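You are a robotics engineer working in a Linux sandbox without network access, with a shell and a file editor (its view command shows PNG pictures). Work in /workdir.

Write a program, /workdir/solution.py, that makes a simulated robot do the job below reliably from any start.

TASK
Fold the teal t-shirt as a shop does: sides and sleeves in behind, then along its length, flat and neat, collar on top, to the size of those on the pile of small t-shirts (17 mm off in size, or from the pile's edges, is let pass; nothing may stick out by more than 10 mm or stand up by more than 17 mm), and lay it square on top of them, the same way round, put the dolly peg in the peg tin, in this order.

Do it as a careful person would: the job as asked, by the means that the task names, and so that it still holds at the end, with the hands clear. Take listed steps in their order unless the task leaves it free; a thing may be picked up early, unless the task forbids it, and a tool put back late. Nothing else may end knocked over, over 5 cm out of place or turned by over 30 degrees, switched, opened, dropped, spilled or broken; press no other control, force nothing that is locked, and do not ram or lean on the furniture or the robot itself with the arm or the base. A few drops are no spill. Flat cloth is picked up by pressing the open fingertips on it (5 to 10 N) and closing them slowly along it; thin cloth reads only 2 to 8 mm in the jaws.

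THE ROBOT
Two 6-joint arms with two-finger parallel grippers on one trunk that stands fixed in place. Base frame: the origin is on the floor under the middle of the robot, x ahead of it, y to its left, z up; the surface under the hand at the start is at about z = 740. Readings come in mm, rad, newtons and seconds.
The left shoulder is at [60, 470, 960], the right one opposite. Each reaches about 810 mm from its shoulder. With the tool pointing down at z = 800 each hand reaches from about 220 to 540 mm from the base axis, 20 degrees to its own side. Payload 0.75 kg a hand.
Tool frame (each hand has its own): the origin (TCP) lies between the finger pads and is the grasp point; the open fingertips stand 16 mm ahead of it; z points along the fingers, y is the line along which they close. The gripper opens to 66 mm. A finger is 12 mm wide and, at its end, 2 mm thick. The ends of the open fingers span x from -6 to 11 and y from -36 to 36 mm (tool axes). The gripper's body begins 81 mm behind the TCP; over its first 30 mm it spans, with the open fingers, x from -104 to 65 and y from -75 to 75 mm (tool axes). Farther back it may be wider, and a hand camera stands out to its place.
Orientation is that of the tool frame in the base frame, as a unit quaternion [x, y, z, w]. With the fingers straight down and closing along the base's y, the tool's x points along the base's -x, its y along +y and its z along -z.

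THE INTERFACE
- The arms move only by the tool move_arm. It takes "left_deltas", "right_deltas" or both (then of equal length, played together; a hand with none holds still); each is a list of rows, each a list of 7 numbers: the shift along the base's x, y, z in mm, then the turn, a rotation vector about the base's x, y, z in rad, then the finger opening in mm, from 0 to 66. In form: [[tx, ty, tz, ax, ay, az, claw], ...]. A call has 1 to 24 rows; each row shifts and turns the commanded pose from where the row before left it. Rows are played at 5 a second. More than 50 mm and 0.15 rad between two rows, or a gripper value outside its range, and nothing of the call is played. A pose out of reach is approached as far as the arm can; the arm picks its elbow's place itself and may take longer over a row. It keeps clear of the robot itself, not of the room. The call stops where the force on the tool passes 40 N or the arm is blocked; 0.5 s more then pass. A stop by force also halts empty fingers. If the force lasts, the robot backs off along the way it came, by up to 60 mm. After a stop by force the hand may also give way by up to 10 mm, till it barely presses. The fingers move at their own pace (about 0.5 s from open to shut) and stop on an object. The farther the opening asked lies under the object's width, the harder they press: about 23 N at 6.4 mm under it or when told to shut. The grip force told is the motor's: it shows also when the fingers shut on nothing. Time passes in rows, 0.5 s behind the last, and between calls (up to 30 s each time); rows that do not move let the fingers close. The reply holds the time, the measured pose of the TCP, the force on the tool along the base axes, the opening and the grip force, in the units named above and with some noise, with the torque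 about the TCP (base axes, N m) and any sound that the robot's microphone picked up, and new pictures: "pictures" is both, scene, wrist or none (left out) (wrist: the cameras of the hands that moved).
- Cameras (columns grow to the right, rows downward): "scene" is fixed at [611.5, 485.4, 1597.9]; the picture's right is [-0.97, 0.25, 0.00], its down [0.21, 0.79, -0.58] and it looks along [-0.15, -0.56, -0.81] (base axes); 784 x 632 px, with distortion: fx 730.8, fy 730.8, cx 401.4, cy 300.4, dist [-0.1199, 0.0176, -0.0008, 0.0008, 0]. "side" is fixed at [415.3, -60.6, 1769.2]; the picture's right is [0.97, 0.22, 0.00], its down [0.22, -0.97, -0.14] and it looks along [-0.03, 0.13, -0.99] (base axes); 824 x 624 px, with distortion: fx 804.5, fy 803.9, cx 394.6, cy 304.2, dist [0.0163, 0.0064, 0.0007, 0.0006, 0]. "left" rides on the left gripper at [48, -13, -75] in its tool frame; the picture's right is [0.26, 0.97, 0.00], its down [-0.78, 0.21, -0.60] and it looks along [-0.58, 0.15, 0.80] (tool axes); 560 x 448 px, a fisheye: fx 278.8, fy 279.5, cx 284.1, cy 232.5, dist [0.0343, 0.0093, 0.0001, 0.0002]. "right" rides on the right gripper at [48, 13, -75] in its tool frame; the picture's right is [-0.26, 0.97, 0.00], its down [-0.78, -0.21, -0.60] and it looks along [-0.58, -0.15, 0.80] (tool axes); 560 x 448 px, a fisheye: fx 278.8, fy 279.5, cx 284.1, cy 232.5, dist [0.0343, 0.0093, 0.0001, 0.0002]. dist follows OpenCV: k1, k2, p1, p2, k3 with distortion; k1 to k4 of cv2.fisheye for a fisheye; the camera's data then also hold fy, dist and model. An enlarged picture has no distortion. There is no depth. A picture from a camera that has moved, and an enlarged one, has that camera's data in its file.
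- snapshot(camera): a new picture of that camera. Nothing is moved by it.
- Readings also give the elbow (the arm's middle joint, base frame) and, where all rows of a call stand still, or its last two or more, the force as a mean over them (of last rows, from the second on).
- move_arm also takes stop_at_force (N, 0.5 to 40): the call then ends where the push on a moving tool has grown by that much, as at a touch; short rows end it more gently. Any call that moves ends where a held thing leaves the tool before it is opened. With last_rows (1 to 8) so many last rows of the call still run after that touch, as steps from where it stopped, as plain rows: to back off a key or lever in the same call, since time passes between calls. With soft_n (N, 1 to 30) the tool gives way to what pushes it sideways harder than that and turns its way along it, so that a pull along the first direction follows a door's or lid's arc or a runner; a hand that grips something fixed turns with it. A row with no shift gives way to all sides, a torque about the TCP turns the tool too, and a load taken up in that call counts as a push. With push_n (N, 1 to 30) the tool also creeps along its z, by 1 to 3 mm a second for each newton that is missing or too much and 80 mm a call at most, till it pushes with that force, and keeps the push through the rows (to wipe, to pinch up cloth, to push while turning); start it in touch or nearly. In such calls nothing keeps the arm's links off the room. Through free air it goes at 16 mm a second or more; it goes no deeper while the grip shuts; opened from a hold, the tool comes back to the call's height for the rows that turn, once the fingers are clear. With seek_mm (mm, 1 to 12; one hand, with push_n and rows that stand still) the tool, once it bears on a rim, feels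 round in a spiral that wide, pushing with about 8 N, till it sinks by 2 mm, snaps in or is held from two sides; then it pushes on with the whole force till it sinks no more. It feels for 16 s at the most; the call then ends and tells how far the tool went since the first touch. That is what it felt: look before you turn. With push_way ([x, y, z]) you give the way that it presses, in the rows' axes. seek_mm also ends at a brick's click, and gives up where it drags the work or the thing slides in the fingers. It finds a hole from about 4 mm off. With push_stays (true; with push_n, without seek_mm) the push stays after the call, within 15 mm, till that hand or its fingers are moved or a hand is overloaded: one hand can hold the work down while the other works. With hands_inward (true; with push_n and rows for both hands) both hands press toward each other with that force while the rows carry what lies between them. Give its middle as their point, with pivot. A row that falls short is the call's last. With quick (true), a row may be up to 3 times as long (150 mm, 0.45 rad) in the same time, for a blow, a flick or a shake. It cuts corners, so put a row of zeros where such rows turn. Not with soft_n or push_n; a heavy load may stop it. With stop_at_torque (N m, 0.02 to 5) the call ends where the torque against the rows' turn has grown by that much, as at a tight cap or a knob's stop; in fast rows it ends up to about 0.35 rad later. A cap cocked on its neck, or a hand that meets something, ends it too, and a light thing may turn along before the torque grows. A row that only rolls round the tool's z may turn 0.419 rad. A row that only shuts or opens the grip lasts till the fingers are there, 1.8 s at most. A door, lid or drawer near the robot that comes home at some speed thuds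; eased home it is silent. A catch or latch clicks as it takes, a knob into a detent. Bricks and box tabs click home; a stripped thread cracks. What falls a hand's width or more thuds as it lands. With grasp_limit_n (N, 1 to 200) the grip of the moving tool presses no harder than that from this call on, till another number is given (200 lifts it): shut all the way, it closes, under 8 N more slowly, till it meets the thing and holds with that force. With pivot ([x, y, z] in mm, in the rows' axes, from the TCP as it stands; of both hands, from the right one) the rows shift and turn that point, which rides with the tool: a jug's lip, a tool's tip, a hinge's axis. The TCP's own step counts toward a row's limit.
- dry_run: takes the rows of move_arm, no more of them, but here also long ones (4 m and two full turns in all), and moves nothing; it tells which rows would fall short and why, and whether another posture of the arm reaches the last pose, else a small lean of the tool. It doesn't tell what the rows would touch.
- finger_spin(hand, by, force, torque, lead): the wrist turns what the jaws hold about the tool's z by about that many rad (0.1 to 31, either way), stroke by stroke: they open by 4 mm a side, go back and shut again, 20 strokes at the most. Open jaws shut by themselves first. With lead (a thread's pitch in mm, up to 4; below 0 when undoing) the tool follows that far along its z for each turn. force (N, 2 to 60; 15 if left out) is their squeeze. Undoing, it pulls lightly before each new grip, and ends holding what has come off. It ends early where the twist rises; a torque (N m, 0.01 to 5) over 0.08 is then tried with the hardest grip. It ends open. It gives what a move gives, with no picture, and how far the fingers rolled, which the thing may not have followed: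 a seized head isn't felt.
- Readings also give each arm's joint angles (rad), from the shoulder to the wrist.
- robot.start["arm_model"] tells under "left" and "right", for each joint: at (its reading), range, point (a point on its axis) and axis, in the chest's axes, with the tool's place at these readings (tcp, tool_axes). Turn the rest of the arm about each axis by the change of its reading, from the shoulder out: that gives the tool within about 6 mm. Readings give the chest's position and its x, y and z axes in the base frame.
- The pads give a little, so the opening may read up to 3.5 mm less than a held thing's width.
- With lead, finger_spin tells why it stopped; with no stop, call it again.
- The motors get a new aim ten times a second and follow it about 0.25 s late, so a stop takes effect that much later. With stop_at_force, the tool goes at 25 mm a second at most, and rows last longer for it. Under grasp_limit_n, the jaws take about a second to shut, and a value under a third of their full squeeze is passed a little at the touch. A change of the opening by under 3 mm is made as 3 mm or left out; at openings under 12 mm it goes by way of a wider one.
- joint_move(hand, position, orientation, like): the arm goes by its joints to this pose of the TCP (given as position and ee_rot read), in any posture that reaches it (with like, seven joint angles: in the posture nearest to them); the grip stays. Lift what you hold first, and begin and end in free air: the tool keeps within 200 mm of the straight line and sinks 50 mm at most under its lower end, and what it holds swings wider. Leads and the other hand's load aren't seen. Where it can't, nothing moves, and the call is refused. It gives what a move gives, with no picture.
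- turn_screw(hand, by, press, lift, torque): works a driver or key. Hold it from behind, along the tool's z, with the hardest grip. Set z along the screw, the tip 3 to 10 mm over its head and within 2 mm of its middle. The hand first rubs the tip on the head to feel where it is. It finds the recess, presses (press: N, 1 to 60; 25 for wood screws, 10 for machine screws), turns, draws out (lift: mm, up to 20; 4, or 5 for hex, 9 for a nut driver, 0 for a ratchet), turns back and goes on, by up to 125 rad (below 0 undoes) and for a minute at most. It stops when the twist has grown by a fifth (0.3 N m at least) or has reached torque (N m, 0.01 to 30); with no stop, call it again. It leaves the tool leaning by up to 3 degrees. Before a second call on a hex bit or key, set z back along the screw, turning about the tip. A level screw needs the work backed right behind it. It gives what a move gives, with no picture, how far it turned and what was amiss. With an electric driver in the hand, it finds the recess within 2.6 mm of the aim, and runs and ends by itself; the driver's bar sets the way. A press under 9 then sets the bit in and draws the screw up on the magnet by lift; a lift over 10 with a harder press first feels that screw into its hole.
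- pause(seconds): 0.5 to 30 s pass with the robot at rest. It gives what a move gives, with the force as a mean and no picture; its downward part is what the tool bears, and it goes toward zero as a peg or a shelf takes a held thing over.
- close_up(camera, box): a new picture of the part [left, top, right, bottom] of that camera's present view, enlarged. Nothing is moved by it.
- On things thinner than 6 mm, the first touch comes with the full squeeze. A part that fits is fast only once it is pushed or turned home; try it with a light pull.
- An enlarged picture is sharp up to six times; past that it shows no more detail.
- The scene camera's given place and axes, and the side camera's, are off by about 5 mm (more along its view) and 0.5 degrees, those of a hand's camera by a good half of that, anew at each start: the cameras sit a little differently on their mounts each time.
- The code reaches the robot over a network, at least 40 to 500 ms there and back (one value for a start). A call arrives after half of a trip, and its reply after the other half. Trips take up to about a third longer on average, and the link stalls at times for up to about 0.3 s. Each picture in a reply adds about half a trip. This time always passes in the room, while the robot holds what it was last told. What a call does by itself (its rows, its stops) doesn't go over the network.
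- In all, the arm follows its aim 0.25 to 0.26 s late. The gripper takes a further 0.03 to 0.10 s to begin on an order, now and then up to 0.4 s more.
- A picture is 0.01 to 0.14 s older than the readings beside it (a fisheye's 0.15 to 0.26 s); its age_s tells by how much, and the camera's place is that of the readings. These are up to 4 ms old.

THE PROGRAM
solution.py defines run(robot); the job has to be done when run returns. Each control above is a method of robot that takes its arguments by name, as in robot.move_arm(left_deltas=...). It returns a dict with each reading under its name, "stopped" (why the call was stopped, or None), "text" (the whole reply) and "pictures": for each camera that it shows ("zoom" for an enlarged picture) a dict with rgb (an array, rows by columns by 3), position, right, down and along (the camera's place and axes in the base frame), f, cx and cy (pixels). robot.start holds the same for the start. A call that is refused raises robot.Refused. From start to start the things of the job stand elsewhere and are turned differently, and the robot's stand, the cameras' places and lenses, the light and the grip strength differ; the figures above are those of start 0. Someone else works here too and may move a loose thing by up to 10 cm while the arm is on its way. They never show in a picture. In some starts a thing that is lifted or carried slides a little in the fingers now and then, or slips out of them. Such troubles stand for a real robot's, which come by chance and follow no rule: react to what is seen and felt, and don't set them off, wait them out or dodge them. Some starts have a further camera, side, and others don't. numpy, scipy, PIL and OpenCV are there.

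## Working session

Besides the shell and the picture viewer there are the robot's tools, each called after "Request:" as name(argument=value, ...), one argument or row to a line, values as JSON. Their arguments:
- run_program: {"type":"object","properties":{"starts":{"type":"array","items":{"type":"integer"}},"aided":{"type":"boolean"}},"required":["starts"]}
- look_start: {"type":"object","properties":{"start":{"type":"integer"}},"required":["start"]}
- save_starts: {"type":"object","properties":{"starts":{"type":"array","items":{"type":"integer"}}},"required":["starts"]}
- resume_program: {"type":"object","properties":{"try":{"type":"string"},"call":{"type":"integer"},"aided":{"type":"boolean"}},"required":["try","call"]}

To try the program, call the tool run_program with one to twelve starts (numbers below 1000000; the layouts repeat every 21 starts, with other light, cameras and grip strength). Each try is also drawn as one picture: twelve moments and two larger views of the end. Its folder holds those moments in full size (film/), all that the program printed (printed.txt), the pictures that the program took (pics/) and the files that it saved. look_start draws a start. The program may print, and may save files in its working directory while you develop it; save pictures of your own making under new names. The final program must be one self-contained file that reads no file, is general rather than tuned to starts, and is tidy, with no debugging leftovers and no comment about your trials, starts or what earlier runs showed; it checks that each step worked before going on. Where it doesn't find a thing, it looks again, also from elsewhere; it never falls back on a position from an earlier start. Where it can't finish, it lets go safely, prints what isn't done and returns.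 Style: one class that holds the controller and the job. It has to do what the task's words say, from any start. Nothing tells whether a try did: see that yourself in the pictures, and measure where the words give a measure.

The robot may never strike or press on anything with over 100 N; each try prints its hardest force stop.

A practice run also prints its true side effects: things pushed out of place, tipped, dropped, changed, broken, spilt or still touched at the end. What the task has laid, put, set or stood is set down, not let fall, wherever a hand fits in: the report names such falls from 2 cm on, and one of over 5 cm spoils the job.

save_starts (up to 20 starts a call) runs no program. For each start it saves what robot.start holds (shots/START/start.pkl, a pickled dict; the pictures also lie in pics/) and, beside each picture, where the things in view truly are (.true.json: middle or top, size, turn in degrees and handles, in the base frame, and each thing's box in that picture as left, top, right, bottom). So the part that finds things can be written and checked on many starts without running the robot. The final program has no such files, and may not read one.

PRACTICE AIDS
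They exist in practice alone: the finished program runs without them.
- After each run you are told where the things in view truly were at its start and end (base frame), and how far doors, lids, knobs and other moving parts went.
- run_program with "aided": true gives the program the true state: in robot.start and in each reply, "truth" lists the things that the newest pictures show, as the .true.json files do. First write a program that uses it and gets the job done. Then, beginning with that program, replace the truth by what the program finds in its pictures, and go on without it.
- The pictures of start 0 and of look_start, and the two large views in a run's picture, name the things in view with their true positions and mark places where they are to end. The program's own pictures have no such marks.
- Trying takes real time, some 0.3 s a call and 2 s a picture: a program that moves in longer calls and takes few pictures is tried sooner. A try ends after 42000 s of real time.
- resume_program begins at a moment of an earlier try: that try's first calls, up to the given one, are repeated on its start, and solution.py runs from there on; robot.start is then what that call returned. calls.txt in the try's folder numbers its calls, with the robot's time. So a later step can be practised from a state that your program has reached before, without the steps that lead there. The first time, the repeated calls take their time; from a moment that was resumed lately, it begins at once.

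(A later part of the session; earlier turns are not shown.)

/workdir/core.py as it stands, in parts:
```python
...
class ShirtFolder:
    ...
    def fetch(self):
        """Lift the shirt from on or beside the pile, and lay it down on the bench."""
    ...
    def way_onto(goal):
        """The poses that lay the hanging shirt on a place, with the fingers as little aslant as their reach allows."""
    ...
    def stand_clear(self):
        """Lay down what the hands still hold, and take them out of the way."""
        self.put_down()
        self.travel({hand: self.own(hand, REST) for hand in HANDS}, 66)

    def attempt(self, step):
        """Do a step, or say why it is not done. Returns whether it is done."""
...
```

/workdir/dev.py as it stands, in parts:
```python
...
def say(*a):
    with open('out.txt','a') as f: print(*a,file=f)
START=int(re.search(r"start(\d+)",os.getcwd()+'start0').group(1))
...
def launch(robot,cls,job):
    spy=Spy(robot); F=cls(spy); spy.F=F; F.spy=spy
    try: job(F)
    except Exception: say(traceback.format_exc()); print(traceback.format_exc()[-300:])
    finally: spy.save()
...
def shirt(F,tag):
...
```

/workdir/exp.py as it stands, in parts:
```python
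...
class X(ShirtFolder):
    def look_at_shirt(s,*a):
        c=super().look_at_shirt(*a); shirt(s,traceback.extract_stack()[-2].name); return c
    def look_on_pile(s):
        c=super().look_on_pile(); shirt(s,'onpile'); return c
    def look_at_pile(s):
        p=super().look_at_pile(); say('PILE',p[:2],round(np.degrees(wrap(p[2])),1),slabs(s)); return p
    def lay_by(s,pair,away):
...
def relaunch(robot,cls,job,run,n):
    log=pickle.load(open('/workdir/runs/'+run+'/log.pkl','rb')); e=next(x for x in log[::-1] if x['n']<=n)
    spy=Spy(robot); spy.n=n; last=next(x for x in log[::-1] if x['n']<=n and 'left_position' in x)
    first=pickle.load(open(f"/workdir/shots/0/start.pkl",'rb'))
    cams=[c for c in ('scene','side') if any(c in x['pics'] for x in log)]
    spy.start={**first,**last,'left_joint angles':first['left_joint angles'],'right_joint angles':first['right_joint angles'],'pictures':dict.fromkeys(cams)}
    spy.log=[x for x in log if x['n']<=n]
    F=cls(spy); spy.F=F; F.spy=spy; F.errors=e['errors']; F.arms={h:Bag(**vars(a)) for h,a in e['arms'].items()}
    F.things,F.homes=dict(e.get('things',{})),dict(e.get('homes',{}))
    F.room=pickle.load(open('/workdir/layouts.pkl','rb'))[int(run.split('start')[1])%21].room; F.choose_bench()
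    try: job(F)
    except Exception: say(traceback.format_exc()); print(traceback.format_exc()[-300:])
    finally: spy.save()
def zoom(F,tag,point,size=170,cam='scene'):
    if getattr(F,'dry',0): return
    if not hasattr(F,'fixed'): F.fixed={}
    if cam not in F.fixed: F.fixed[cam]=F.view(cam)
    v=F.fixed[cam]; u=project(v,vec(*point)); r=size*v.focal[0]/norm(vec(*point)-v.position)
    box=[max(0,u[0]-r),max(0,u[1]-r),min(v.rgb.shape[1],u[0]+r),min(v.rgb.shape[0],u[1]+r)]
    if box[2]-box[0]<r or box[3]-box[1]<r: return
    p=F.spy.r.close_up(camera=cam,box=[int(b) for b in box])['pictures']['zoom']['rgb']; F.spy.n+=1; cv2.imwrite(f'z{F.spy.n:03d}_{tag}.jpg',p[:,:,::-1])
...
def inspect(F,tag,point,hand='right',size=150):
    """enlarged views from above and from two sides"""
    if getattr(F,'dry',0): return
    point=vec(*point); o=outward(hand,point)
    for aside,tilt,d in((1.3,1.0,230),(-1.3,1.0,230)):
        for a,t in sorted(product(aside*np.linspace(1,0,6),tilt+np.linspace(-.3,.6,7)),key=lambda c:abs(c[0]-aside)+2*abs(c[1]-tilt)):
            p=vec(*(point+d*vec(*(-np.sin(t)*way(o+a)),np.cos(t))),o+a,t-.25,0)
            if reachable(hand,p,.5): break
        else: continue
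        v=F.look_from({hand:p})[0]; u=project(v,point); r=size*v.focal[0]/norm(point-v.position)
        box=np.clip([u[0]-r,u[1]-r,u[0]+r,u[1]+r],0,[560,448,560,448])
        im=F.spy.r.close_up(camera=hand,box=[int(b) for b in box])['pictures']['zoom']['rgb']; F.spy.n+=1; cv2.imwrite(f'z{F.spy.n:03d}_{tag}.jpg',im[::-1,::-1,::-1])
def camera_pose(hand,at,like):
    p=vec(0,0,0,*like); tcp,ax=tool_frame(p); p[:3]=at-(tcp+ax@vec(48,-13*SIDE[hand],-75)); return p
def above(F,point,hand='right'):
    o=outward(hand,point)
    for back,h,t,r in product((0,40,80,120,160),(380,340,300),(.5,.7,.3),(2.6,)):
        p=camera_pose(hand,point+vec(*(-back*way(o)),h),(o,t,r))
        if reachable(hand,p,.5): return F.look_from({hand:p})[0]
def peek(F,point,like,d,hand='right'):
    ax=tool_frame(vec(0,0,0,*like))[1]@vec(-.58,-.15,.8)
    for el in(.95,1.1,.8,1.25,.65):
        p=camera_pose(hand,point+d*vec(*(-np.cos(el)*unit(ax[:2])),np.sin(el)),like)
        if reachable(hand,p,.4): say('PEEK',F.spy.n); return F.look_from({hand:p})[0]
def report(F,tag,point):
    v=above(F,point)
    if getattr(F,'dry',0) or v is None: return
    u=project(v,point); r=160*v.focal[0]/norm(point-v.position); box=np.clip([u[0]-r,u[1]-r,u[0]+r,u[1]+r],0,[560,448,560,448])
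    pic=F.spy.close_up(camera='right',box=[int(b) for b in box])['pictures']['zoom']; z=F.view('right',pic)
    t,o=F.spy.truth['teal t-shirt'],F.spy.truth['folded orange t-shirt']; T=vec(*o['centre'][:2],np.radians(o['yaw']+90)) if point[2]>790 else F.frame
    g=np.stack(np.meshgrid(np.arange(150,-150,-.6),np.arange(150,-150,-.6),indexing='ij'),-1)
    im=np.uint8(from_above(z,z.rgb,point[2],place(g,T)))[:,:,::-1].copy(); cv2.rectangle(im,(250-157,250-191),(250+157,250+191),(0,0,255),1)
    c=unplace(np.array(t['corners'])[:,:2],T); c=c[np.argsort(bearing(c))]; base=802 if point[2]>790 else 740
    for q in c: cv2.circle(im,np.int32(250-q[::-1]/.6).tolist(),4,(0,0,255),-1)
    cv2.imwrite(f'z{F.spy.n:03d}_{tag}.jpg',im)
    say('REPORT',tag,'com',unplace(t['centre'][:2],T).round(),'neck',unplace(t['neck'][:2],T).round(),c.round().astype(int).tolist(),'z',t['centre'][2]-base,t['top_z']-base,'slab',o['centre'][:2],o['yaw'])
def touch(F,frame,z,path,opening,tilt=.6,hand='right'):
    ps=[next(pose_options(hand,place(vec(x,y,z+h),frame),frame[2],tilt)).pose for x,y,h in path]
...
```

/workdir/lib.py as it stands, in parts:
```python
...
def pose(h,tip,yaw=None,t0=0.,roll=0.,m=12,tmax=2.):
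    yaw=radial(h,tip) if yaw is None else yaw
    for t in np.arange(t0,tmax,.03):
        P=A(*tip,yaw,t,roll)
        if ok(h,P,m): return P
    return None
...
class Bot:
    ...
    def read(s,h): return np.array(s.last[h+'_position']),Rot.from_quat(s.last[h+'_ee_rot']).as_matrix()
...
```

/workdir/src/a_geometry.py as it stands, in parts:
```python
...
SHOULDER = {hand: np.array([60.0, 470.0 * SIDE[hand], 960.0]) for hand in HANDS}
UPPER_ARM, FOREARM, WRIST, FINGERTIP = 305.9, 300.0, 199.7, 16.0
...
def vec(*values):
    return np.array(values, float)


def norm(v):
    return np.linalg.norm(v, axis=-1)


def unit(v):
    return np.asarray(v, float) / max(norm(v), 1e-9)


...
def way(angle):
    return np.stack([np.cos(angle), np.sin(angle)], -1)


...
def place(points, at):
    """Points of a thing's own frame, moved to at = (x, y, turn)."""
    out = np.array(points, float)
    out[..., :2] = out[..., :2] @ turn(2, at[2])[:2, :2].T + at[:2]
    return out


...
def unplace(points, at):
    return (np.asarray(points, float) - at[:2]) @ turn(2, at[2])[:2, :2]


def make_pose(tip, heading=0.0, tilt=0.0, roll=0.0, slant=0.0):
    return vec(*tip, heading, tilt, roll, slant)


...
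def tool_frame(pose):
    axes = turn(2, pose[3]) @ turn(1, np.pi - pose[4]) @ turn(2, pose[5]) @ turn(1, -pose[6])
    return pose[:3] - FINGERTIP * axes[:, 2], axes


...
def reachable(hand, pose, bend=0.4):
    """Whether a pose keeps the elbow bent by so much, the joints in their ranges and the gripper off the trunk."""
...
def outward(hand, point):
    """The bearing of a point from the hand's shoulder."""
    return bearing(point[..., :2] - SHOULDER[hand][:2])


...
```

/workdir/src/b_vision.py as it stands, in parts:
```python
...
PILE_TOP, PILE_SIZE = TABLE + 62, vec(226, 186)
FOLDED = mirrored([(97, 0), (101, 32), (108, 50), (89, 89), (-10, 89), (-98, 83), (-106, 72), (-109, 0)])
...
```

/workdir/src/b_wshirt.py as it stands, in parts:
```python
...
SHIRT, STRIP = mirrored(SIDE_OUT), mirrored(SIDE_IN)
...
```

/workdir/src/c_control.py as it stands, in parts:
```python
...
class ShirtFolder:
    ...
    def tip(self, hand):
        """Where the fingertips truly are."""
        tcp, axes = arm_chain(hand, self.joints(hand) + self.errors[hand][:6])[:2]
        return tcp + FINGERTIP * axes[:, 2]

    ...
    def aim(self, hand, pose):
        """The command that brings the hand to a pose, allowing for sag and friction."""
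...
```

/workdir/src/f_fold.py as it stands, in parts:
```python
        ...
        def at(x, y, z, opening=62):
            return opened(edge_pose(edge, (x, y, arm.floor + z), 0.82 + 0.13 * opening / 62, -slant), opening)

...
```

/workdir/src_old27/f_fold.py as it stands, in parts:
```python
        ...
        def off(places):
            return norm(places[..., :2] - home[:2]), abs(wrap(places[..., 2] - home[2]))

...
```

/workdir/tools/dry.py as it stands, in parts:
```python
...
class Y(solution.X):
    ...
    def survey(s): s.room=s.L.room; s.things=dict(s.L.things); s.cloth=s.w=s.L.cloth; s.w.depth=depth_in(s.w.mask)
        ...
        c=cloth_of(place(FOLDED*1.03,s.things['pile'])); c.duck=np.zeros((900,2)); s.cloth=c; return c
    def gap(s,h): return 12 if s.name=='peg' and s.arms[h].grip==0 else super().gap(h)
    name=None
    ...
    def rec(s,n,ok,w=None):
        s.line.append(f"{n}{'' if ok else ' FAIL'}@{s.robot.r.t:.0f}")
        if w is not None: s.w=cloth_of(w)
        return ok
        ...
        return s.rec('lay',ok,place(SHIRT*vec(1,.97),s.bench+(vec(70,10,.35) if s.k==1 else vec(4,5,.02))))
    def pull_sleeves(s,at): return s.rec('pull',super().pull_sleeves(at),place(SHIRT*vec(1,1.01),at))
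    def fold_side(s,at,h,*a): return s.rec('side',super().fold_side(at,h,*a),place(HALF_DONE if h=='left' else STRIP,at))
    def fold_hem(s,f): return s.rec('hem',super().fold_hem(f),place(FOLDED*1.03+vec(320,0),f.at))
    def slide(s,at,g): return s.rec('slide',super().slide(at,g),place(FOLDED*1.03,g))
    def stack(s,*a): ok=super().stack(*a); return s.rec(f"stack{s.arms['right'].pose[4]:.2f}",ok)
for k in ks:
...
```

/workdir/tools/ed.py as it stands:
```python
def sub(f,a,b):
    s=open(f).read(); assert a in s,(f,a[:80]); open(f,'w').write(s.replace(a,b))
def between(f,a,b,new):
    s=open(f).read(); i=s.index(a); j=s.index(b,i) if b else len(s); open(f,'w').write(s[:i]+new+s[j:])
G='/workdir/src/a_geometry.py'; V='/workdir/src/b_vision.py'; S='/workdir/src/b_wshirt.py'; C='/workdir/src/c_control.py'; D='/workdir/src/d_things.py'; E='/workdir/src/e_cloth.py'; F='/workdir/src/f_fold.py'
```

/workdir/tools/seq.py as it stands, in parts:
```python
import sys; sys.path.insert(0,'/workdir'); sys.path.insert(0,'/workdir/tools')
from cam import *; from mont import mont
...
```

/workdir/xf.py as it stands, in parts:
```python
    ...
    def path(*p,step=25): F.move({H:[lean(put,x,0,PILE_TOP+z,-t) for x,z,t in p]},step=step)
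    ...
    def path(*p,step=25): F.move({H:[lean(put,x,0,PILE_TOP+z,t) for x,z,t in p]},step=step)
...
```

```bash
cd /workdir && cat > /tmp/e.py <<'E'
import sys; sys.path.insert(0,'/workdir/tools')
from ed import *
X='/workdir/exp.py'
sub(X,"p=vec(*(point+d*vec(*(-np.sin(t)*way(o+a)),np.cos(t))),o+a,t-.25,0)","p=make_pose(point+d*vec(*(-np.sin(t)*way(o+a)),np.cos(t)),o+a,t-.25)")
sub(X,"p=vec(0,0,0,*like); tcp","p=make_pose((0,0,0),*like); tcp")
sub(X,"tool_frame(vec(0,0,0,*like))","tool_frame(make_pose((0,0,0),*like))")
sub(X,'''        c=super().look_on_pile(); shirt(s,'onpile'); return c
''','''        r=super().look_on_pile(); s.k=getattr(s,'k',0)+1
        say('LYING',*((r.off[:2],round(np.degrees(r.off[2]),1),r.low,r.high,'size',r.size,f'{r.overlap:.3f}',r.face_up,r.pile_moved) if r else ()))
        report(s,f'on{s.k}',vec(*s.things['pile'][:2],815),s.top); return r
    def over_pile(s): s.top=super().over_pile(); return s.top
    def touch(s,track,opening):
        if len(track)==4: say('NUDGE',vec(*track[1][:2]),vec(*track[2][:2])-track[1][:2])
        super().touch(track,opening)
    def stack(s,f,pile):
        s.frame=f.at; report(s,'folded',vec(*f.at[:2],755)); s.k=0; s.stacking=0
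        ok=super().stack(f,pile); s.stacking=None; say('STACK',ok,s.arms['right'].pose[3:]); return ok
    stacking=None
    def holds(s,hands):
        if s.stacking is not None:
            s.stacking+=1
            if s.stacking==2: zoom(s,'hang',s.tip('right')-vec(0,0,90),180)
            if s.stacking==4: zoom(s,'swept',vec(*s.things['pile'][:2],865),170)
        return super().holds(hands)
    def tidy(s):
        ok=super().tidy(); say('TIDY',ok); return ok
''')
sub(X,'''def report(F,tag,point):
    v=above(F,point)
''','''def report(F,tag,point,v=0):
    if v==0: v=above(F,point)
''')
sub(X,"product((0,40,80,120,160),(380,340,300),(.5,.7,.3),(2.6,))","product((0,40,80,120,160),(380,340,300),(.2,.35,.5),(2.86,))")
sub(X,"F.arms={h:Bag(**vars(a)) for h,a in e['arms'].items()}\n","F.arms={h:Bag(**vars(a)) for h,a in e['arms'].items()}\n    for a in F.arms.values(): a.pose=np.r_[a.pose,0][:7]\n")
sub(X,"'slab',o['centre'][:2],o['yaw'])","'slab',o['centre'][:2],o['yaw'])\n    q=np.array(t['own_corners']); say('TIPS',np.c_[unplace(q[:,:2],T),q[:,2]-base].round().astype(int).tolist())")
T='/workdir/tools/dry.py'
between(T,"    def look_on_pile(s):","    def gap(",'''    def look_on_pile(s):
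        s.over_pile(); s.j=getattr(s,'j',0)+1
        return Bag(off=[vec(8,-8,.1),vec(-8,8,-.1),vec(0,0,0)][min(s.j-1,2)],low=-PILE_SIZE/2,high=PILE_SIZE/2,size=PILE_SIZE,overlap=.9,face_up=True,pile_moved=False)
''')
sub(T,"    def pull_sleeves(s,at): return s.rec('pull',super().pull_sleeves(at),place(SHIRT*vec(1,1.01),at))\n","")
sub(T,'''ok=super().stack(*a); return s.rec(f"stack{s.arms['right'].pose[4]:.2f}",ok)''','''
        p=s.way_onto(vec(*place(vec(14,0),a[1]),a[1][2])); ok=super().stack(*a)
        return s.rec(f"stack slant {p.slant:.1f} {np.array(p.sweep+p.back)[:,4]} {s.arms['right'].pose[4]:.2f}",ok,place(FOLDED,a[1]))''')
E
python /tmp/e.py && cat > solution.py <<'E'
import sys; sys.path.insert(0,'/workdir')
from exp import *
core.LAY_ATTEMPTS=1
def job(F):
    F.survey(); F.attempt(F.fold_and_stack)
    inspect(F,'end',vec(*F.things['pile'][:2],815))
    if START in(105,108,118):
        F.look_at_shirt(); F.fetch(); F.look_at_shirt()
    else:
        for s in(F.put_tin_back,F.put_peg_in_tin): F.attempt(s)
    F.stand_clear()
def run(robot): launch(robot,X,job)
E
python tools/dry.py 2>&1 | cut -c1-250
```

```text
0 4s lay@51 lay@83 side@104 side@120 hem@154 slide@169 stack slant 0.0 [-0.2 -0.2 -0.4 -0.9 -1.2 -1.2 -1.2] -1.25@208 end 304
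1 4s drag@51 lay@83 lay@114 side@135 side@152 hem@186 slide@201 stack slant 0.0 [-0.2 -0.2 -0.4 -0.9 -1.2 -1.2 -1.2] -1.25@242 end 349
JOINT right [ 638.6 -154.   814.9] [ 0.6 -0.5  1.2 -1.6  0.2  1.8] [ 0.5 -0.5  1.1 -0.7  0.2  0.8]
2 4s drag@47 lay@78 lay@110 side@131 side@151 hem@185 slide@200 stack slant 0.0 [-0.2 -0.2 -0.4 -0.9 -1.2 -1.2 -1.2] -1.25@242 end 350
JOINT left [603.  221.3 811.9] [-0.4 -0.7  1.5 -1.8  0.2  2. ] [-0.4 -0.7  1.4 -0.7  0.2  0.9]
JOINT left [491.7  82.2 933.4] [-0.7 -0.4  0.2 -0.1  1.8  1.8] [-0.7 -0.3  0.  -0.2  1.8  1.7]
JOINT left [496.9  83.4 932.7] [-0.7 -0.3  0.  -0.2  1.8  1.7] [-0.7 -0.3  0.  -0.2  1.8  1.6]
JOINT left [499.2  85.  930.1] [-0.7 -0.3  0.  -0.2  1.8  1.6] [-0.6 -0.3  0.1 -0.3  1.8  1.6]
3 11s drag@59 lay@91 lay@123 side@144 side@160 hem@196 slide@210 stack slant 0.0 [-0.4 -0.4 -0.4 -0.9 -1.2 -1.2 -1.2] -1.25@250 end 349
4 3s lay@61 lay@93 side@114 side@131 hem@165 slide@180 stack slant 0.0 [-0.2 -0.2 -0.4 -0.9 -1.2 -1.2 -1.2] -1.25@220 end 321
5 3s lay@54 lay@85 side@107 side@123 hem@157 slide@172 stack slant 0.0 [-0.2 -0.3 -0.4 -0.9 -1.2 -1.2 -1.2] -1.25@213 end 311
6 3s lay@50 lay@82 side@103 side@119 hem@153 slide@168 stack slant 0.0 [-0.2 -0.2 -0.4 -0.9 -1.1 -0.8 -0.8] -0.59@208 end 306
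JOINT left [510.3  92.8 921.4] [-0.7 -0.4  0.1  0.   1.8 -1.9] [-0.7 -0.3  0.  -0.   1.8 -1.9]
JOINT left [512.7  87.4 908.9] [-0.7 -0.3  0.  -0.   1.8 -1.9] [-0.7 -0.3  0.  -0.   1.8 -2. ]
JOINT left [515.   81.9 896.4] [-0.7 -0.3  0.  -0.   1.8 -2. ] [-0.7 -0.2  0.  -0.1  1.8 -2. ]
7 3s lay@58 lay@89 side@110 side@126 hem@161 slide@177 stack slant 0.0 [-0.2 -0.2 -0.4 -0.9 -1.2 -1.2 -1.2] -1.25@218 end 321
8 4s lay@50 lay@82 side@103 side@119 hem@153 slide@168 stack slant 0.0 [-0.4 -0.4 -0.4 -0.9 -1.2 -1.2 -1.2] -1.25@208 end 307
9 4s drag@43 lay@75 lay@106 side@127 side@148 hem@182 slide@197 stack slant 0.2 [-0.2 -0.2 -0.4 -0.9 -1.2 -1.2 -1.2] -1.25@237 end 338
10 4s lay@54 lay@86 side@107 side@123 hem@157 slide@172 stack slant 0.0 [-0.2 -0.2 -0.4 -0.9 -1.2 -1.2 -1.2] -1.25@213 end 313
JOINT left [731.6 291.6 814.3] [-0.3 -0.5  1.1  1.6  0.3 -1.7] [-0.3 -0.4  0.9  0.6  0.4 -0.8]
11 4s lay@54 lay@86 side@107 side@127 hem@161 slide@176 stack slant 0.0 [-0.2 -0.2 -0.4 -0.9 -1.2 -1.2 -1.2] -1.25@217 end 317
12 3s lay@56 lay@88 side@109 side@129 hem@163 slide@178 stack slant 0.0 [-0.2 -0.2 -0.4 -0.9 -1.2 -1.2 -1.2] -1.25@219 end 322
JOINT left [680.4  66.7 822. ] [-0.6 -0.2  0.5  0.4  0.4 -0.5] [-0.6 -0.3  0.7  1.4  0.2 -1.5]
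JOINT left [670.5  64.7 808.9] [-0.6 -0.3  0.7  1.4  0.2 -1.5] [-0.7 -0.2  0.8  2.2  0.4 -2.4]
JOINT left [669.3  58.1 826.3] [-0.7 -0.3  0.9  2.3  0.3 -2.5] [-0.6 -0.3  0.8  1.5  0.2 -1.6]
JOINT left [675.2  54.1 848.1] [-0.6 -0.3  0.8  1.5  0.2 -1.6] [-0.6 -0.3  0.6  0.3  0.3 -0.4]
JOINT right [684.  -53.6 861.6] [ 0.6 -0.3  0.5 -0.4  0.3  0.5] [ 0.6 -0.3  0.7 -1.5  0.2  1.6]
JOINT right [665.5 -28.7 870.9] [ 0.7 -0.3  0.7 -1.7  0.2  1.7] [ 0.7 -0.3  0.6 -0.3  0.3  0.4]
JOINT right [705.  -85.3 870.3] [ 0.5 -0.3  0.7  1.6  0.2 -1.7] [ 0.5 -0.3  0.6  0.4  0.3 -0.4]
JOINT left [715.9 120.4 846. ] [-0.4 -0.3  0.8 -1.5  0.2  1.6] [-0.5 -0.3  0.6 -0.3  0.3  0.4]
JOINT right [505.9 -71.1 804.5] [ 0.7 -0.6  1.5  1.9  0.2 -0.7] [ 0.7 -0.7  1.4  0.9  0.2  0.4]
JOINT right [ 620.2 -207.7  909.7] [ 0.7 -0.2  0.2 -1.   1.6  0.5] [ 0.7 -0.1  0.1 -1.1  1.6  0.4]
JOINT right [ 603.5 -232.2  941.7] [ 0.7 -0.2  0.1 -1.   1.7  0.5] [ 0.7 -0.2  0.1 -1.   1.8  0.6]
JOINT right [ 597.1 -239.1  942.9] [ 0.7 -0.2  0.1 -1.   1.8  0.6] [ 0.7 -0.2  0.1 -1.   1.8  0.6]
JOINT right [ 591.2 -245.3  943.8] [ 0.7 -0.2  0.1 -1.   1.8  0.6] [ 0.7 -0.2  0.1 -1.   1.9  0.7]
JOINT right [ 585.2 -251.5  944.8] [ 0.7 -0.2  0.1 -1.   1.9  0.7] [ 0.7 -0.2  0.1 -0.9  1.9  0.7]
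JOINT right [ 579.8 -256.8  945.6] [ 0.7 -0.2  0.1 -0.9  1.9  0.7] [ 0.7 -0.2  0.1 -0.9  1.9  0.8]
JOINT right [ 574.4 -262.2  946.4] [ 0.7 -0.2  0.1 -0.9  1.9  0.8] [ 0.6 -0.2  0.1 -0.9  2.   0.9]
JOINT right [ 569.7 -266.5  947.2] [ 0.6 -0.2  0.1 -0.9  2.   0.9] [ 0.6 -0.2  0.  -0.8  2.   0.9]
JOINT right [ 565.  -270.9  947.9] [ 0.6 -0.2  0.  -0.8  2.   0.9] [ 0.6 -0.2  0.  -0.8  2.   1. ]
JOINT right [ 561.3 -274.3  948.7] [ 0.6 -0.2  0.  -0.8  2.   1. ] [ 0.6 -0.2  0.  -0.8  2.1  1. ]
JOINT right [ 557.5 -277.8  949.5] [ 0.6 -0.2  0.  -0.8  2.1  1. ] [ 0.6 -0.2  0.  -0.7  2.1  1.1]
JOINT right [ 554.7 -280.3  950.4] [ 0.6 -0.2  0.  -0.7  2.1  1.1] [ 0.6 -0.2  0.  -0.7  2.1  1.2]
JOINT right [ 552.  -282.8  951.3] [ 0.6 -0.2  0.  -0.7  2.1  1.2] [ 0.6 -0.3  0.  -0.6  2.1  1.3]
JOINT right [ 550.4 -284.4  952.4] [ 0.6 -0.3  0.  -0.6  2.1  1.3] [ 0.5 -0.3  0.  -0.6  2.1  1.3]
JOINT right [ 548.8 -286.1  953.5] [ 0.5 -0.3  0.  -0.6  2.1  1.3] [ 0.5 -0.3  0.  -0.5  2.2  1.4]
JOINT right [ 548.5 -287.   954.9] [ 0.5 -0.3  0.  -0.5  2.2  1.4] [ 0.5 -0.3  0.  -0.5  2.2  1.5]
JOINT right [ 548.1 -288.   956.3] [ 0.5 -0.3  0.  -0.5  2.2  1.5] [ 0.5 -0.3  0.  -0.4  2.2  1.6]
JOINT right [ 550.1 -288.1  957.8] [ 0.5 -0.3  0.  -0.4  2.2  1.6] [ 0.5 -0.3  0.  -0.4  2.2  1.7]
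JOINT right [ 552.  -288.1  959.3] [ 0.5 -0.3  0.  -0.4  2.2  1.7] [ 0.5 -0.3  0.  -0.3  2.1  1.7]
JOINT right [ 554.3 -288.   961.6] [ 0.5 -0.3  0.  -0.3  2.1  1.7] [ 0.4 -0.3  0.  -0.3  2.1  1.8]
JOINT right [ 556.7 -287.9  963.8] [ 0.4 -0.3  0.  -0.3  2.1  1.8] [ 0.4 -0.3  0.  -0.2  2.1  1.9]
JOINT right [ 573.5 -281.9  978.6] [ 0.4 -0.3  0.  -0.2  2.1  1.9] [ 0.4 -0.4  0.  -0.2  2.   1.9]
JOINT right [ 590.3 -275.9  993.5] [ 0.4 -0.4  0.  -0.2  2.   1.9] [ 0.4 -0.4  0.  -0.1  1.9  2. ]
JOINT right [ 607.2 -269.8 1008.3] [ 0.4 -0.4  0.  -0.1  1.9  2. ] [ 0.4 -0.4  0.  -0.   1.8  2. ]
13 12s drag@28 lay@52 lay@82 side@104 side@120 hem@156 slide@171 stack slant 0.6 [-1.  -1.  -0.8 -0.9 -1.2 -1.2 -1.2] -1.25@208 end 300
14 4s drag@51 lay@82 lay@114 side@135 side@155 hem@189 slide@204 stack slant 0.0 [-0.2 -0.2 -0.4 -0.9 -1.2 -1.2 -1.2] -1.25@245 end 346
15 4s lay@55 lay@87 side@108 side@124 hem@158 slide@173 stack slant 0.0 [-0.2 -0.2 -0.4 -0.9 -1.2 -1.2 -1.2] -1.25@214 end 316
JOINT right [ 652.1 -167.7  807.4] [ 0.5 -0.5  1.1  0.6  0.2 -0.7] [ 0.4 -0.5  1.2  1.8  0.2 -1.9]
16 6s drag@53 lay@84 lay@116 side@137 side@157 hem@191 slide@206 stack slant 0.0 [-0.2 -0.2 -0.4 -0.9 -1.2 -1.2 -1.2] -1.25@248 end 355
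JOINT right [668.1 -55.8 820.3] [ 0.6 -0.3  0.8  1.5  0.2 -1.6] [ 0.6 -0.3  0.6  0.4  0.3 -0.4]
17 4s drag@45 lay@75 lay@107 side@128 side@144 hem@179 slide@194 stack slant 0.0 [-0.6 -0.6 -0.5 -0.9 -1.2 -1.2 -1.2] -1.25@234 end 333
JOINT left [578.5 223.5 829. ] [-0.4 -0.8  1.6 -2.   0.2  2.2] [-0.4 -0.8  1.5 -0.9  0.1  1.1]
JOINT left [590.9 242.6 803.8] [-0.4 -0.7  1.5 -0.3  0.1  0.4] [-0.4 -0.7  1.5  0.5  0.1 -0.5]
JOINT left [602.3 256.8 800.3] [-0.4 -0.7  1.4  0.8  0.2 -1. ] [-0.5 -0.7  1.5  1.8  0.2 -2. ]
JOINT left [609.  252.9 836.2] [-0.4 -0.7  1.5  1.9  0.2 -2.1] [-0.4 -0.8  1.4  0.8  0.2 -1. ]
JOINT left [584.4 240.  829. ] [-0.4 -0.8  1.5  0.4  0.1 -0.4] [-0.4 -0.8  1.5 -0.5  0.1  0.6]
JOINT left [565.  228.  814.8] [-0.4 -0.8  1.5 -1.   0.2  1.2] [-0.4 -0.8  1.6 -1.9  0.2  2.1]
18 4s lay@58 lay@90 side@111 side@127 hem@161 slide@176 stack slant 0.0 [-0.2 -0.2 -0.4 -0.9 -1.2 -1.2 -1.2] -1.25@217 end 317
JOINT left [573.7 180.4 889.2] [-0.5 -0.3  0.2 -0.   1.6  1. ] [-0.5 -0.2  0.  -0.   1.8  1. ]
19 4s lay@55 lay@87 side@108 side@124 hem@159 slide@174 stack slant 0.0 [-0.2 -0.2 -0.4 -0.9 -1.2 -1.2 -1.2] -1.25@214 end 313
JOINT right [ 594.3 -134.1  815.3] [ 0.6 -0.6  1.3 -1.6  0.2  1.7] [ 0.6 -0.6  1.2 -0.4  0.3  0.6]
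20 6s lay@53 lay@84 side@105 side@126 hem@160 slide@175 stack slant 0.0 [-0.2 -0.2 -0.4 -0.9 -1.2 -1.2 -1.2] -1.25@217 end 338
```

```bash
cd /workdir && cat > /tmp/e.py <<'E'
import sys; sys.path.insert(0,'/workdir/tools')
from ed import *
between(C,"    def between(","    def aim(",'''    @staticmethod
    def between(hand, start, goal, share):
        """A pose on the way; leaning further, or drawn in, where it would be out of reach."""
        pose = start + (goal - start) * share
        inward = -way(outward(hand, pose))
        for back, extra in product(np.arange(0, 200, 10), np.arange(0, 0.6, 0.04)):
            near = pose + make_pose((*back * inward, 0), tilt=np.copysign(extra, np.cos(pose[3] - outward(hand, pose))))
            if share == 1 or reachable(hand, near, 0.3):
                return near
        return pose

''')
E
python /tmp/e.py; python tools/dry.py 2>&1 | cut -c1-250 | grep -v " 0\.[123] .*\] \[.* 0\.[1-4] "
```

```text
0 3s lay@51 lay@83 side@104 side@120 hem@154 slide@169 stack slant 0.0 [-0.2 -0.2 -0.4 -0.9 -1.2 -1.2 -1.2] -1.25@208 end 304
1 5s drag@51 lay@83 lay@114 side@135 side@152 hem@186 slide@201 stack slant 0.0 [-0.2 -0.2 -0.4 -0.9 -1.2 -1.2 -1.2] -1.25@242 end 349
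2 6s drag@47 lay@78 lay@110 side@131 side@151 hem@185 slide@200 stack slant 0.0 [-0.2 -0.2 -0.4 -0.9 -1.2 -1.2 -1.2] -1.25@242 end 350
3 13s drag@59 lay@91 lay@123 side@144 side@160 hem@196 slide@210 stack slant 0.0 [-0.4 -0.4 -0.4 -0.9 -1.2 -1.2 -1.2] -1.25@251 end 349
4 4s lay@62 lay@93 side@115 side@131 hem@165 slide@180 stack slant 0.0 [-0.2 -0.2 -0.4 -0.9 -1.2 -1.2 -1.2] -1.25@220 end 321
5 4s lay@54 lay@85 side@107 side@123 hem@157 slide@172 stack slant 0.0 [-0.2 -0.3 -0.4 -0.9 -1.2 -1.2 -1.2] -1.25@213 end 311
6 4s lay@50 lay@82 side@103 side@119 hem@153 slide@168 stack slant 0.0 [-0.2 -0.2 -0.4 -0.9 -1.1 -0.8 -0.8] -0.59@208 end 306
JOINT left [512.   80.4 896.3] [-0.7 -0.3  0.2 -0.1  1.7 -1.9] [-0.7 -0.2  0.  -0.   1.8 -2. ]
7 4s lay@58 lay@89 side@110 side@126 hem@161 slide@177 stack slant 0.0 [-0.2 -0.2 -0.4 -0.9 -1.2 -1.2 -1.2] -1.25@218 end 321
8 4s lay@50 lay@82 side@103 side@119 hem@153 slide@168 stack slant 0.0 [-0.4 -0.4 -0.4 -0.9 -1.2 -1.2 -1.2] -1.25@208 end 307
9 5s drag@43 lay@75 lay@106 side@127 side@148 hem@182 slide@197 stack slant 0.2 [-0.2 -0.2 -0.4 -0.9 -1.2 -1.2 -1.2] -1.25@237 end 338
10 4s lay@54 lay@86 side@107 side@123 hem@157 slide@172 stack slant 0.0 [-0.2 -0.2 -0.4 -0.9 -1.2 -1.2 -1.2] -1.25@213 end 313
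11 4s lay@54 lay@86 side@107 side@127 hem@161 slide@176 stack slant 0.0 [-0.2 -0.2 -0.4 -0.9 -1.2 -1.2 -1.2] -1.25@217 end 317
12 4s lay@56 lay@88 side@109 side@129 hem@163 slide@178 stack slant 0.0 [-0.2 -0.2 -0.4 -0.9 -1.2 -1.2 -1.2] -1.25@219 end 322
JOINT left [680.4  66.7 822. ] [-0.6 -0.2  0.5  0.4  0.4 -0.5] [-0.6 -0.3  0.7  1.4  0.2 -1.5]
13 13s drag@28 lay@52 lay@82 side@104 side@120 hem@156 slide@171 stack slant 0.6 [-1.  -1.  -0.8 -0.9 -1.2 -1.2 -1.2] -1.25@209 end 299
14 4s drag@51 lay@82 lay@114 side@135 side@155 hem@189 slide@204 stack slant 0.0 [-0.2 -0.2 -0.4 -0.9 -1.2 -1.2 -1.2] -1.25@245 end 346
15 4s lay@55 lay@87 side@108 side@124 hem@158 slide@173 stack slant 0.0 [-0.2 -0.2 -0.4 -0.9 -1.2 -1.2 -1.2] -1.25@214 end 316
16 7s drag@53 lay@84 lay@116 side@137 side@157 hem@191 slide@206 stack slant 0.0 [-0.2 -0.2 -0.4 -0.9 -1.2 -1.2 -1.2] -1.25@248 end 355
17 4s drag@45 lay@75 lay@107 side@128 side@144 hem@179 slide@194 stack slant 0.0 [-0.6 -0.6 -0.5 -0.9 -1.2 -1.2 -1.2] -1.25@234 end 333
18 4s lay@58 lay@90 side@111 side@127 hem@161 slide@176 stack slant 0.0 [-0.2 -0.2 -0.4 -0.9 -1.2 -1.2 -1.2] -1.25@217 end 317
JOINT left [573.7 180.4 889.2] [-0.5 -0.3  0.2 -0.   1.6  1. ] [-0.5 -0.2  0.  -0.   1.8  1. ]
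19 4s lay@55 lay@87 side@108 side@124 hem@159 slide@174 stack slant 0.0 [-0.2 -0.2 -0.4 -0.9 -1.2 -1.2 -1.2] -1.25@214 end 313
20 6s lay@53 lay@84 side@105 side@126 hem@160 slide@175 stack slant 0.0 [-0.2 -0.2 -0.4 -0.9 -1.2 -1.2 -1.2] -1.25@217 end 338
```

```bash
cd /workdir && cat > /tmp/e.py <<'E'
import sys; sys.path.insert(0,'/workdir/tools')
from ed import *
between(C,"        inward = -way(outward(hand, pose))","    def aim(",'''        for extra in np.copysign(np.arange(0, 0.6, 0.04), np.cos(pose[3] - outward(hand, pose))):
            leaning = pose + make_pose((0, 0, 0), tilt=extra)
            if share == 1 or reachable(hand, leaning, 0.3):
                return leaning
        tcp, axes = tool_frame(pose)
        stretch = tcp - WRIST * axes[:, 2] - SHOULDER[hand]
        return pose - make_pose(unit(stretch) * max(norm(stretch) - 597, 0))

''')
E
python /tmp/e.py; python tools/dry.py 0 7 13 19 2>&1 | cut -c1-250 | grep -v " 0\.[123] .*\] \[.* 0\.[1-4] "; cat > /tmp/t.py <<'E'
import sys; sys.argv=['x','0','3','13']; sys.path.insert(0,'/workdir/tools')
import fake, solution
solution.START=105
exec(open('/workdir/tools/dry.py').read())
E
python /tmp/t.py | cut -c1-200 | grep -v JOINT; tail -22 /tmp/fk/out.txt | cut -c1-150
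```

```text
0 3s lay@51 lay@83 side@104 side@120 hem@154 slide@169 stack slant 0.0 [-0.2 -0.2 -0.4 -0.9 -1.2 -1.2 -1.2] -1.25@208 end 304
JOINT left [512.   80.4 896.3] [-0.7 -0.3  0.2 -0.1  1.7 -1.9] [-0.7 -0.2  0.  -0.   1.8 -2. ]
7 4s lay@58 lay@89 side@110 side@126 hem@161 slide@177 stack slant 0.0 [-0.2 -0.2 -0.4 -0.9 -1.2 -1.2 -1.2] -1.25@218 end 321
JOINT left [680.4  66.7 822. ] [-0.6 -0.2  0.5  0.4  0.4 -0.5] [-0.6 -0.3  0.7  1.4  0.2 -1.5]
13 12s drag@28 lay@52 lay@82 side@104 side@120 hem@156 slide@171 stack slant 0.6 [-1.  -1.  -0.8 -0.9 -1.2 -1.2 -1.2] -1.25@208 end 300
JOINT left [573.7 180.4 889.2] [-0.5 -0.3  0.2 -0.   1.6  1. ] [-0.5 -0.2  0.  -0.   1.8  1. ]
19 4s lay@55 lay@87 side@108 side@124 hem@159 slide@174 stack slant 0.0 [-0.2 -0.2 -0.4 -0.9 -1.2 -1.2 -1.2] -1.25@214 end 313
0 4s lay@51 lay@83 side@104 side@120 hem@154 slide@169 stack slant 0.0 [-0.2 -0.2 -0.4 -0.9 -1.2 -1.2 -1.2] -1.25@208 end 309
3 13s drag@59 lay@91 lay@123 side@144 side@160 hem@196 slide@210 stack slant 0.0 [-0.4 -0.4 -0.4 -0.9 -1.2 -1.2 -1.2] -1.25@251 end 353
13 12s drag@28 lay@52 lay@82 side@104 side@120 hem@156 slide@171 stack slant 0.6 [-1.  -1.  -0.8 -0.9 -1.2 -1.2 -1.2] -1.25@208 end 283
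#81 look_from/travel t=234.5 real=0 r:[ 645. -282. 1005.] t0.4 e=[ 3. -0. -4.] Fz=3 g=66.0
NUDGE [-65.   0.] [ 13.8 -25. ]
#82 touch/travel t=237.6 real=0 r:[ 657. -287.  926.] t0.7 e=[-18.   8.  71.] Fz=3 g=24.0
#83 touch/travel t=240.5 real=0 r:[ 671. -294.  844.] t0.7 e=[ -4.   1. -11.] Fz=3 g=24.0
#84 tidy/touch t=243.0 real=0 r:[ 707. -306.  890.] t0.7 e=[ 5. -0. 28.] Fz=3 g=24.0
#85 look_from/travel t=246.1 real=0 r:[ 672. -294.  967.] t0.4 e=[ 31. -13. -41.] Fz=3 g=66.0
#86 look_from/travel t=249.0 real=0 r:[ 645. -282. 1007.] t0.4 e=[ 3. -0. -2.] Fz=3 g=66.0
#87 look_from/travel t=250.1 real=0 r:[ 644. -282. 1007.] t0.4 e=[ 3. -0. -2.] Fz=3 g=66.0
TIDY True
#88 look_from/travel t=254.4 real=0 l:[ 464.  210. 1159.] t0.4 e=[ 4. -5. -1.] Fz=3 g=66.0 r:[ 455. -214. 1182.] t0.4 e=[-5.  1. 22.] Fz=3 g=66.0
#89 pinch/travel t=258.7 real=0 l:[ 298.  471. 1086.] t0.0 e=[-2.  1.  6.] Fz=3 g=36.0 r:[ 639. -265.  850.] t0.3 e=[ -2.  -4. -12.] Fz=3 g=36.0
#90 fetch/pinch t=260.2 real=0 r:[ 638. -265.  789.] t0.3 e=[ -3.  -4. -10.] Fz=3 g=54.0
#91 fetch/pinch t=260.9 real=0 r:[ 637. -265.  781.] t0.3 e=[ -3.  -4. -10.] Fz=3 g=54.0
#92 fetch/pinch t=261.6 real=0 r:[ 637. -265.  773.] t0.3 e=[ -4.  -4. -10.] Fz=3 g=54.0
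#93 fetch/pinch t=262.3 real=0 r:[ 637. -265.  765.] t0.3 e=[ -4.  -4. -10.] Fz=3 g=54.0
#94 fetch/pinch t=263.0 real=0 r:[ 637. -265.  765.] t0.3 e=[ -4.  -4. -10.] Fz=3 g=3
#95 fetch/lead t=267.1 real=0 r:[ 603.    7. 1179.] t1.4 e=[ 3.  7. -2.] Fz=3 g=3
#96 fetch/put_down t=268.0 real=0 l:[ 300.  471. 1085.] t0.0 e=[0. 1. 5.] Fz=3 g=36.0
#97 put_down/lead t=272.5 real=0 r:[442.  -1. 752.] t0.3 e=[ 2. -1. -3.] Fz=3 g=3
#98 put_down/release t=274.0 real=0 r:[446.   4. 830.] t0.3 e=[ 6.  4. 25.] Fz=3 g=26.0
#99 look_from/travel t=278.5 real=0 l:[ 464.  210. 1159.] t0.4 e=[ 4. -5. -1.] Fz=3 g=66.0 r:[ 458. -217. 1180.] t0.4 e=[-2. -2. 20.] Fz=3 g=66.0
#100 stand_clear/travel t=282.8 real=0 l:[ 297.  471. 1085.] t0.0 e=[-3.  1.  5.] Fz=3 g=66.0 r:[ 297. -470. 1086.] t0.0 e=[-3.  0.  6.] Fz=3 g=66.0
```

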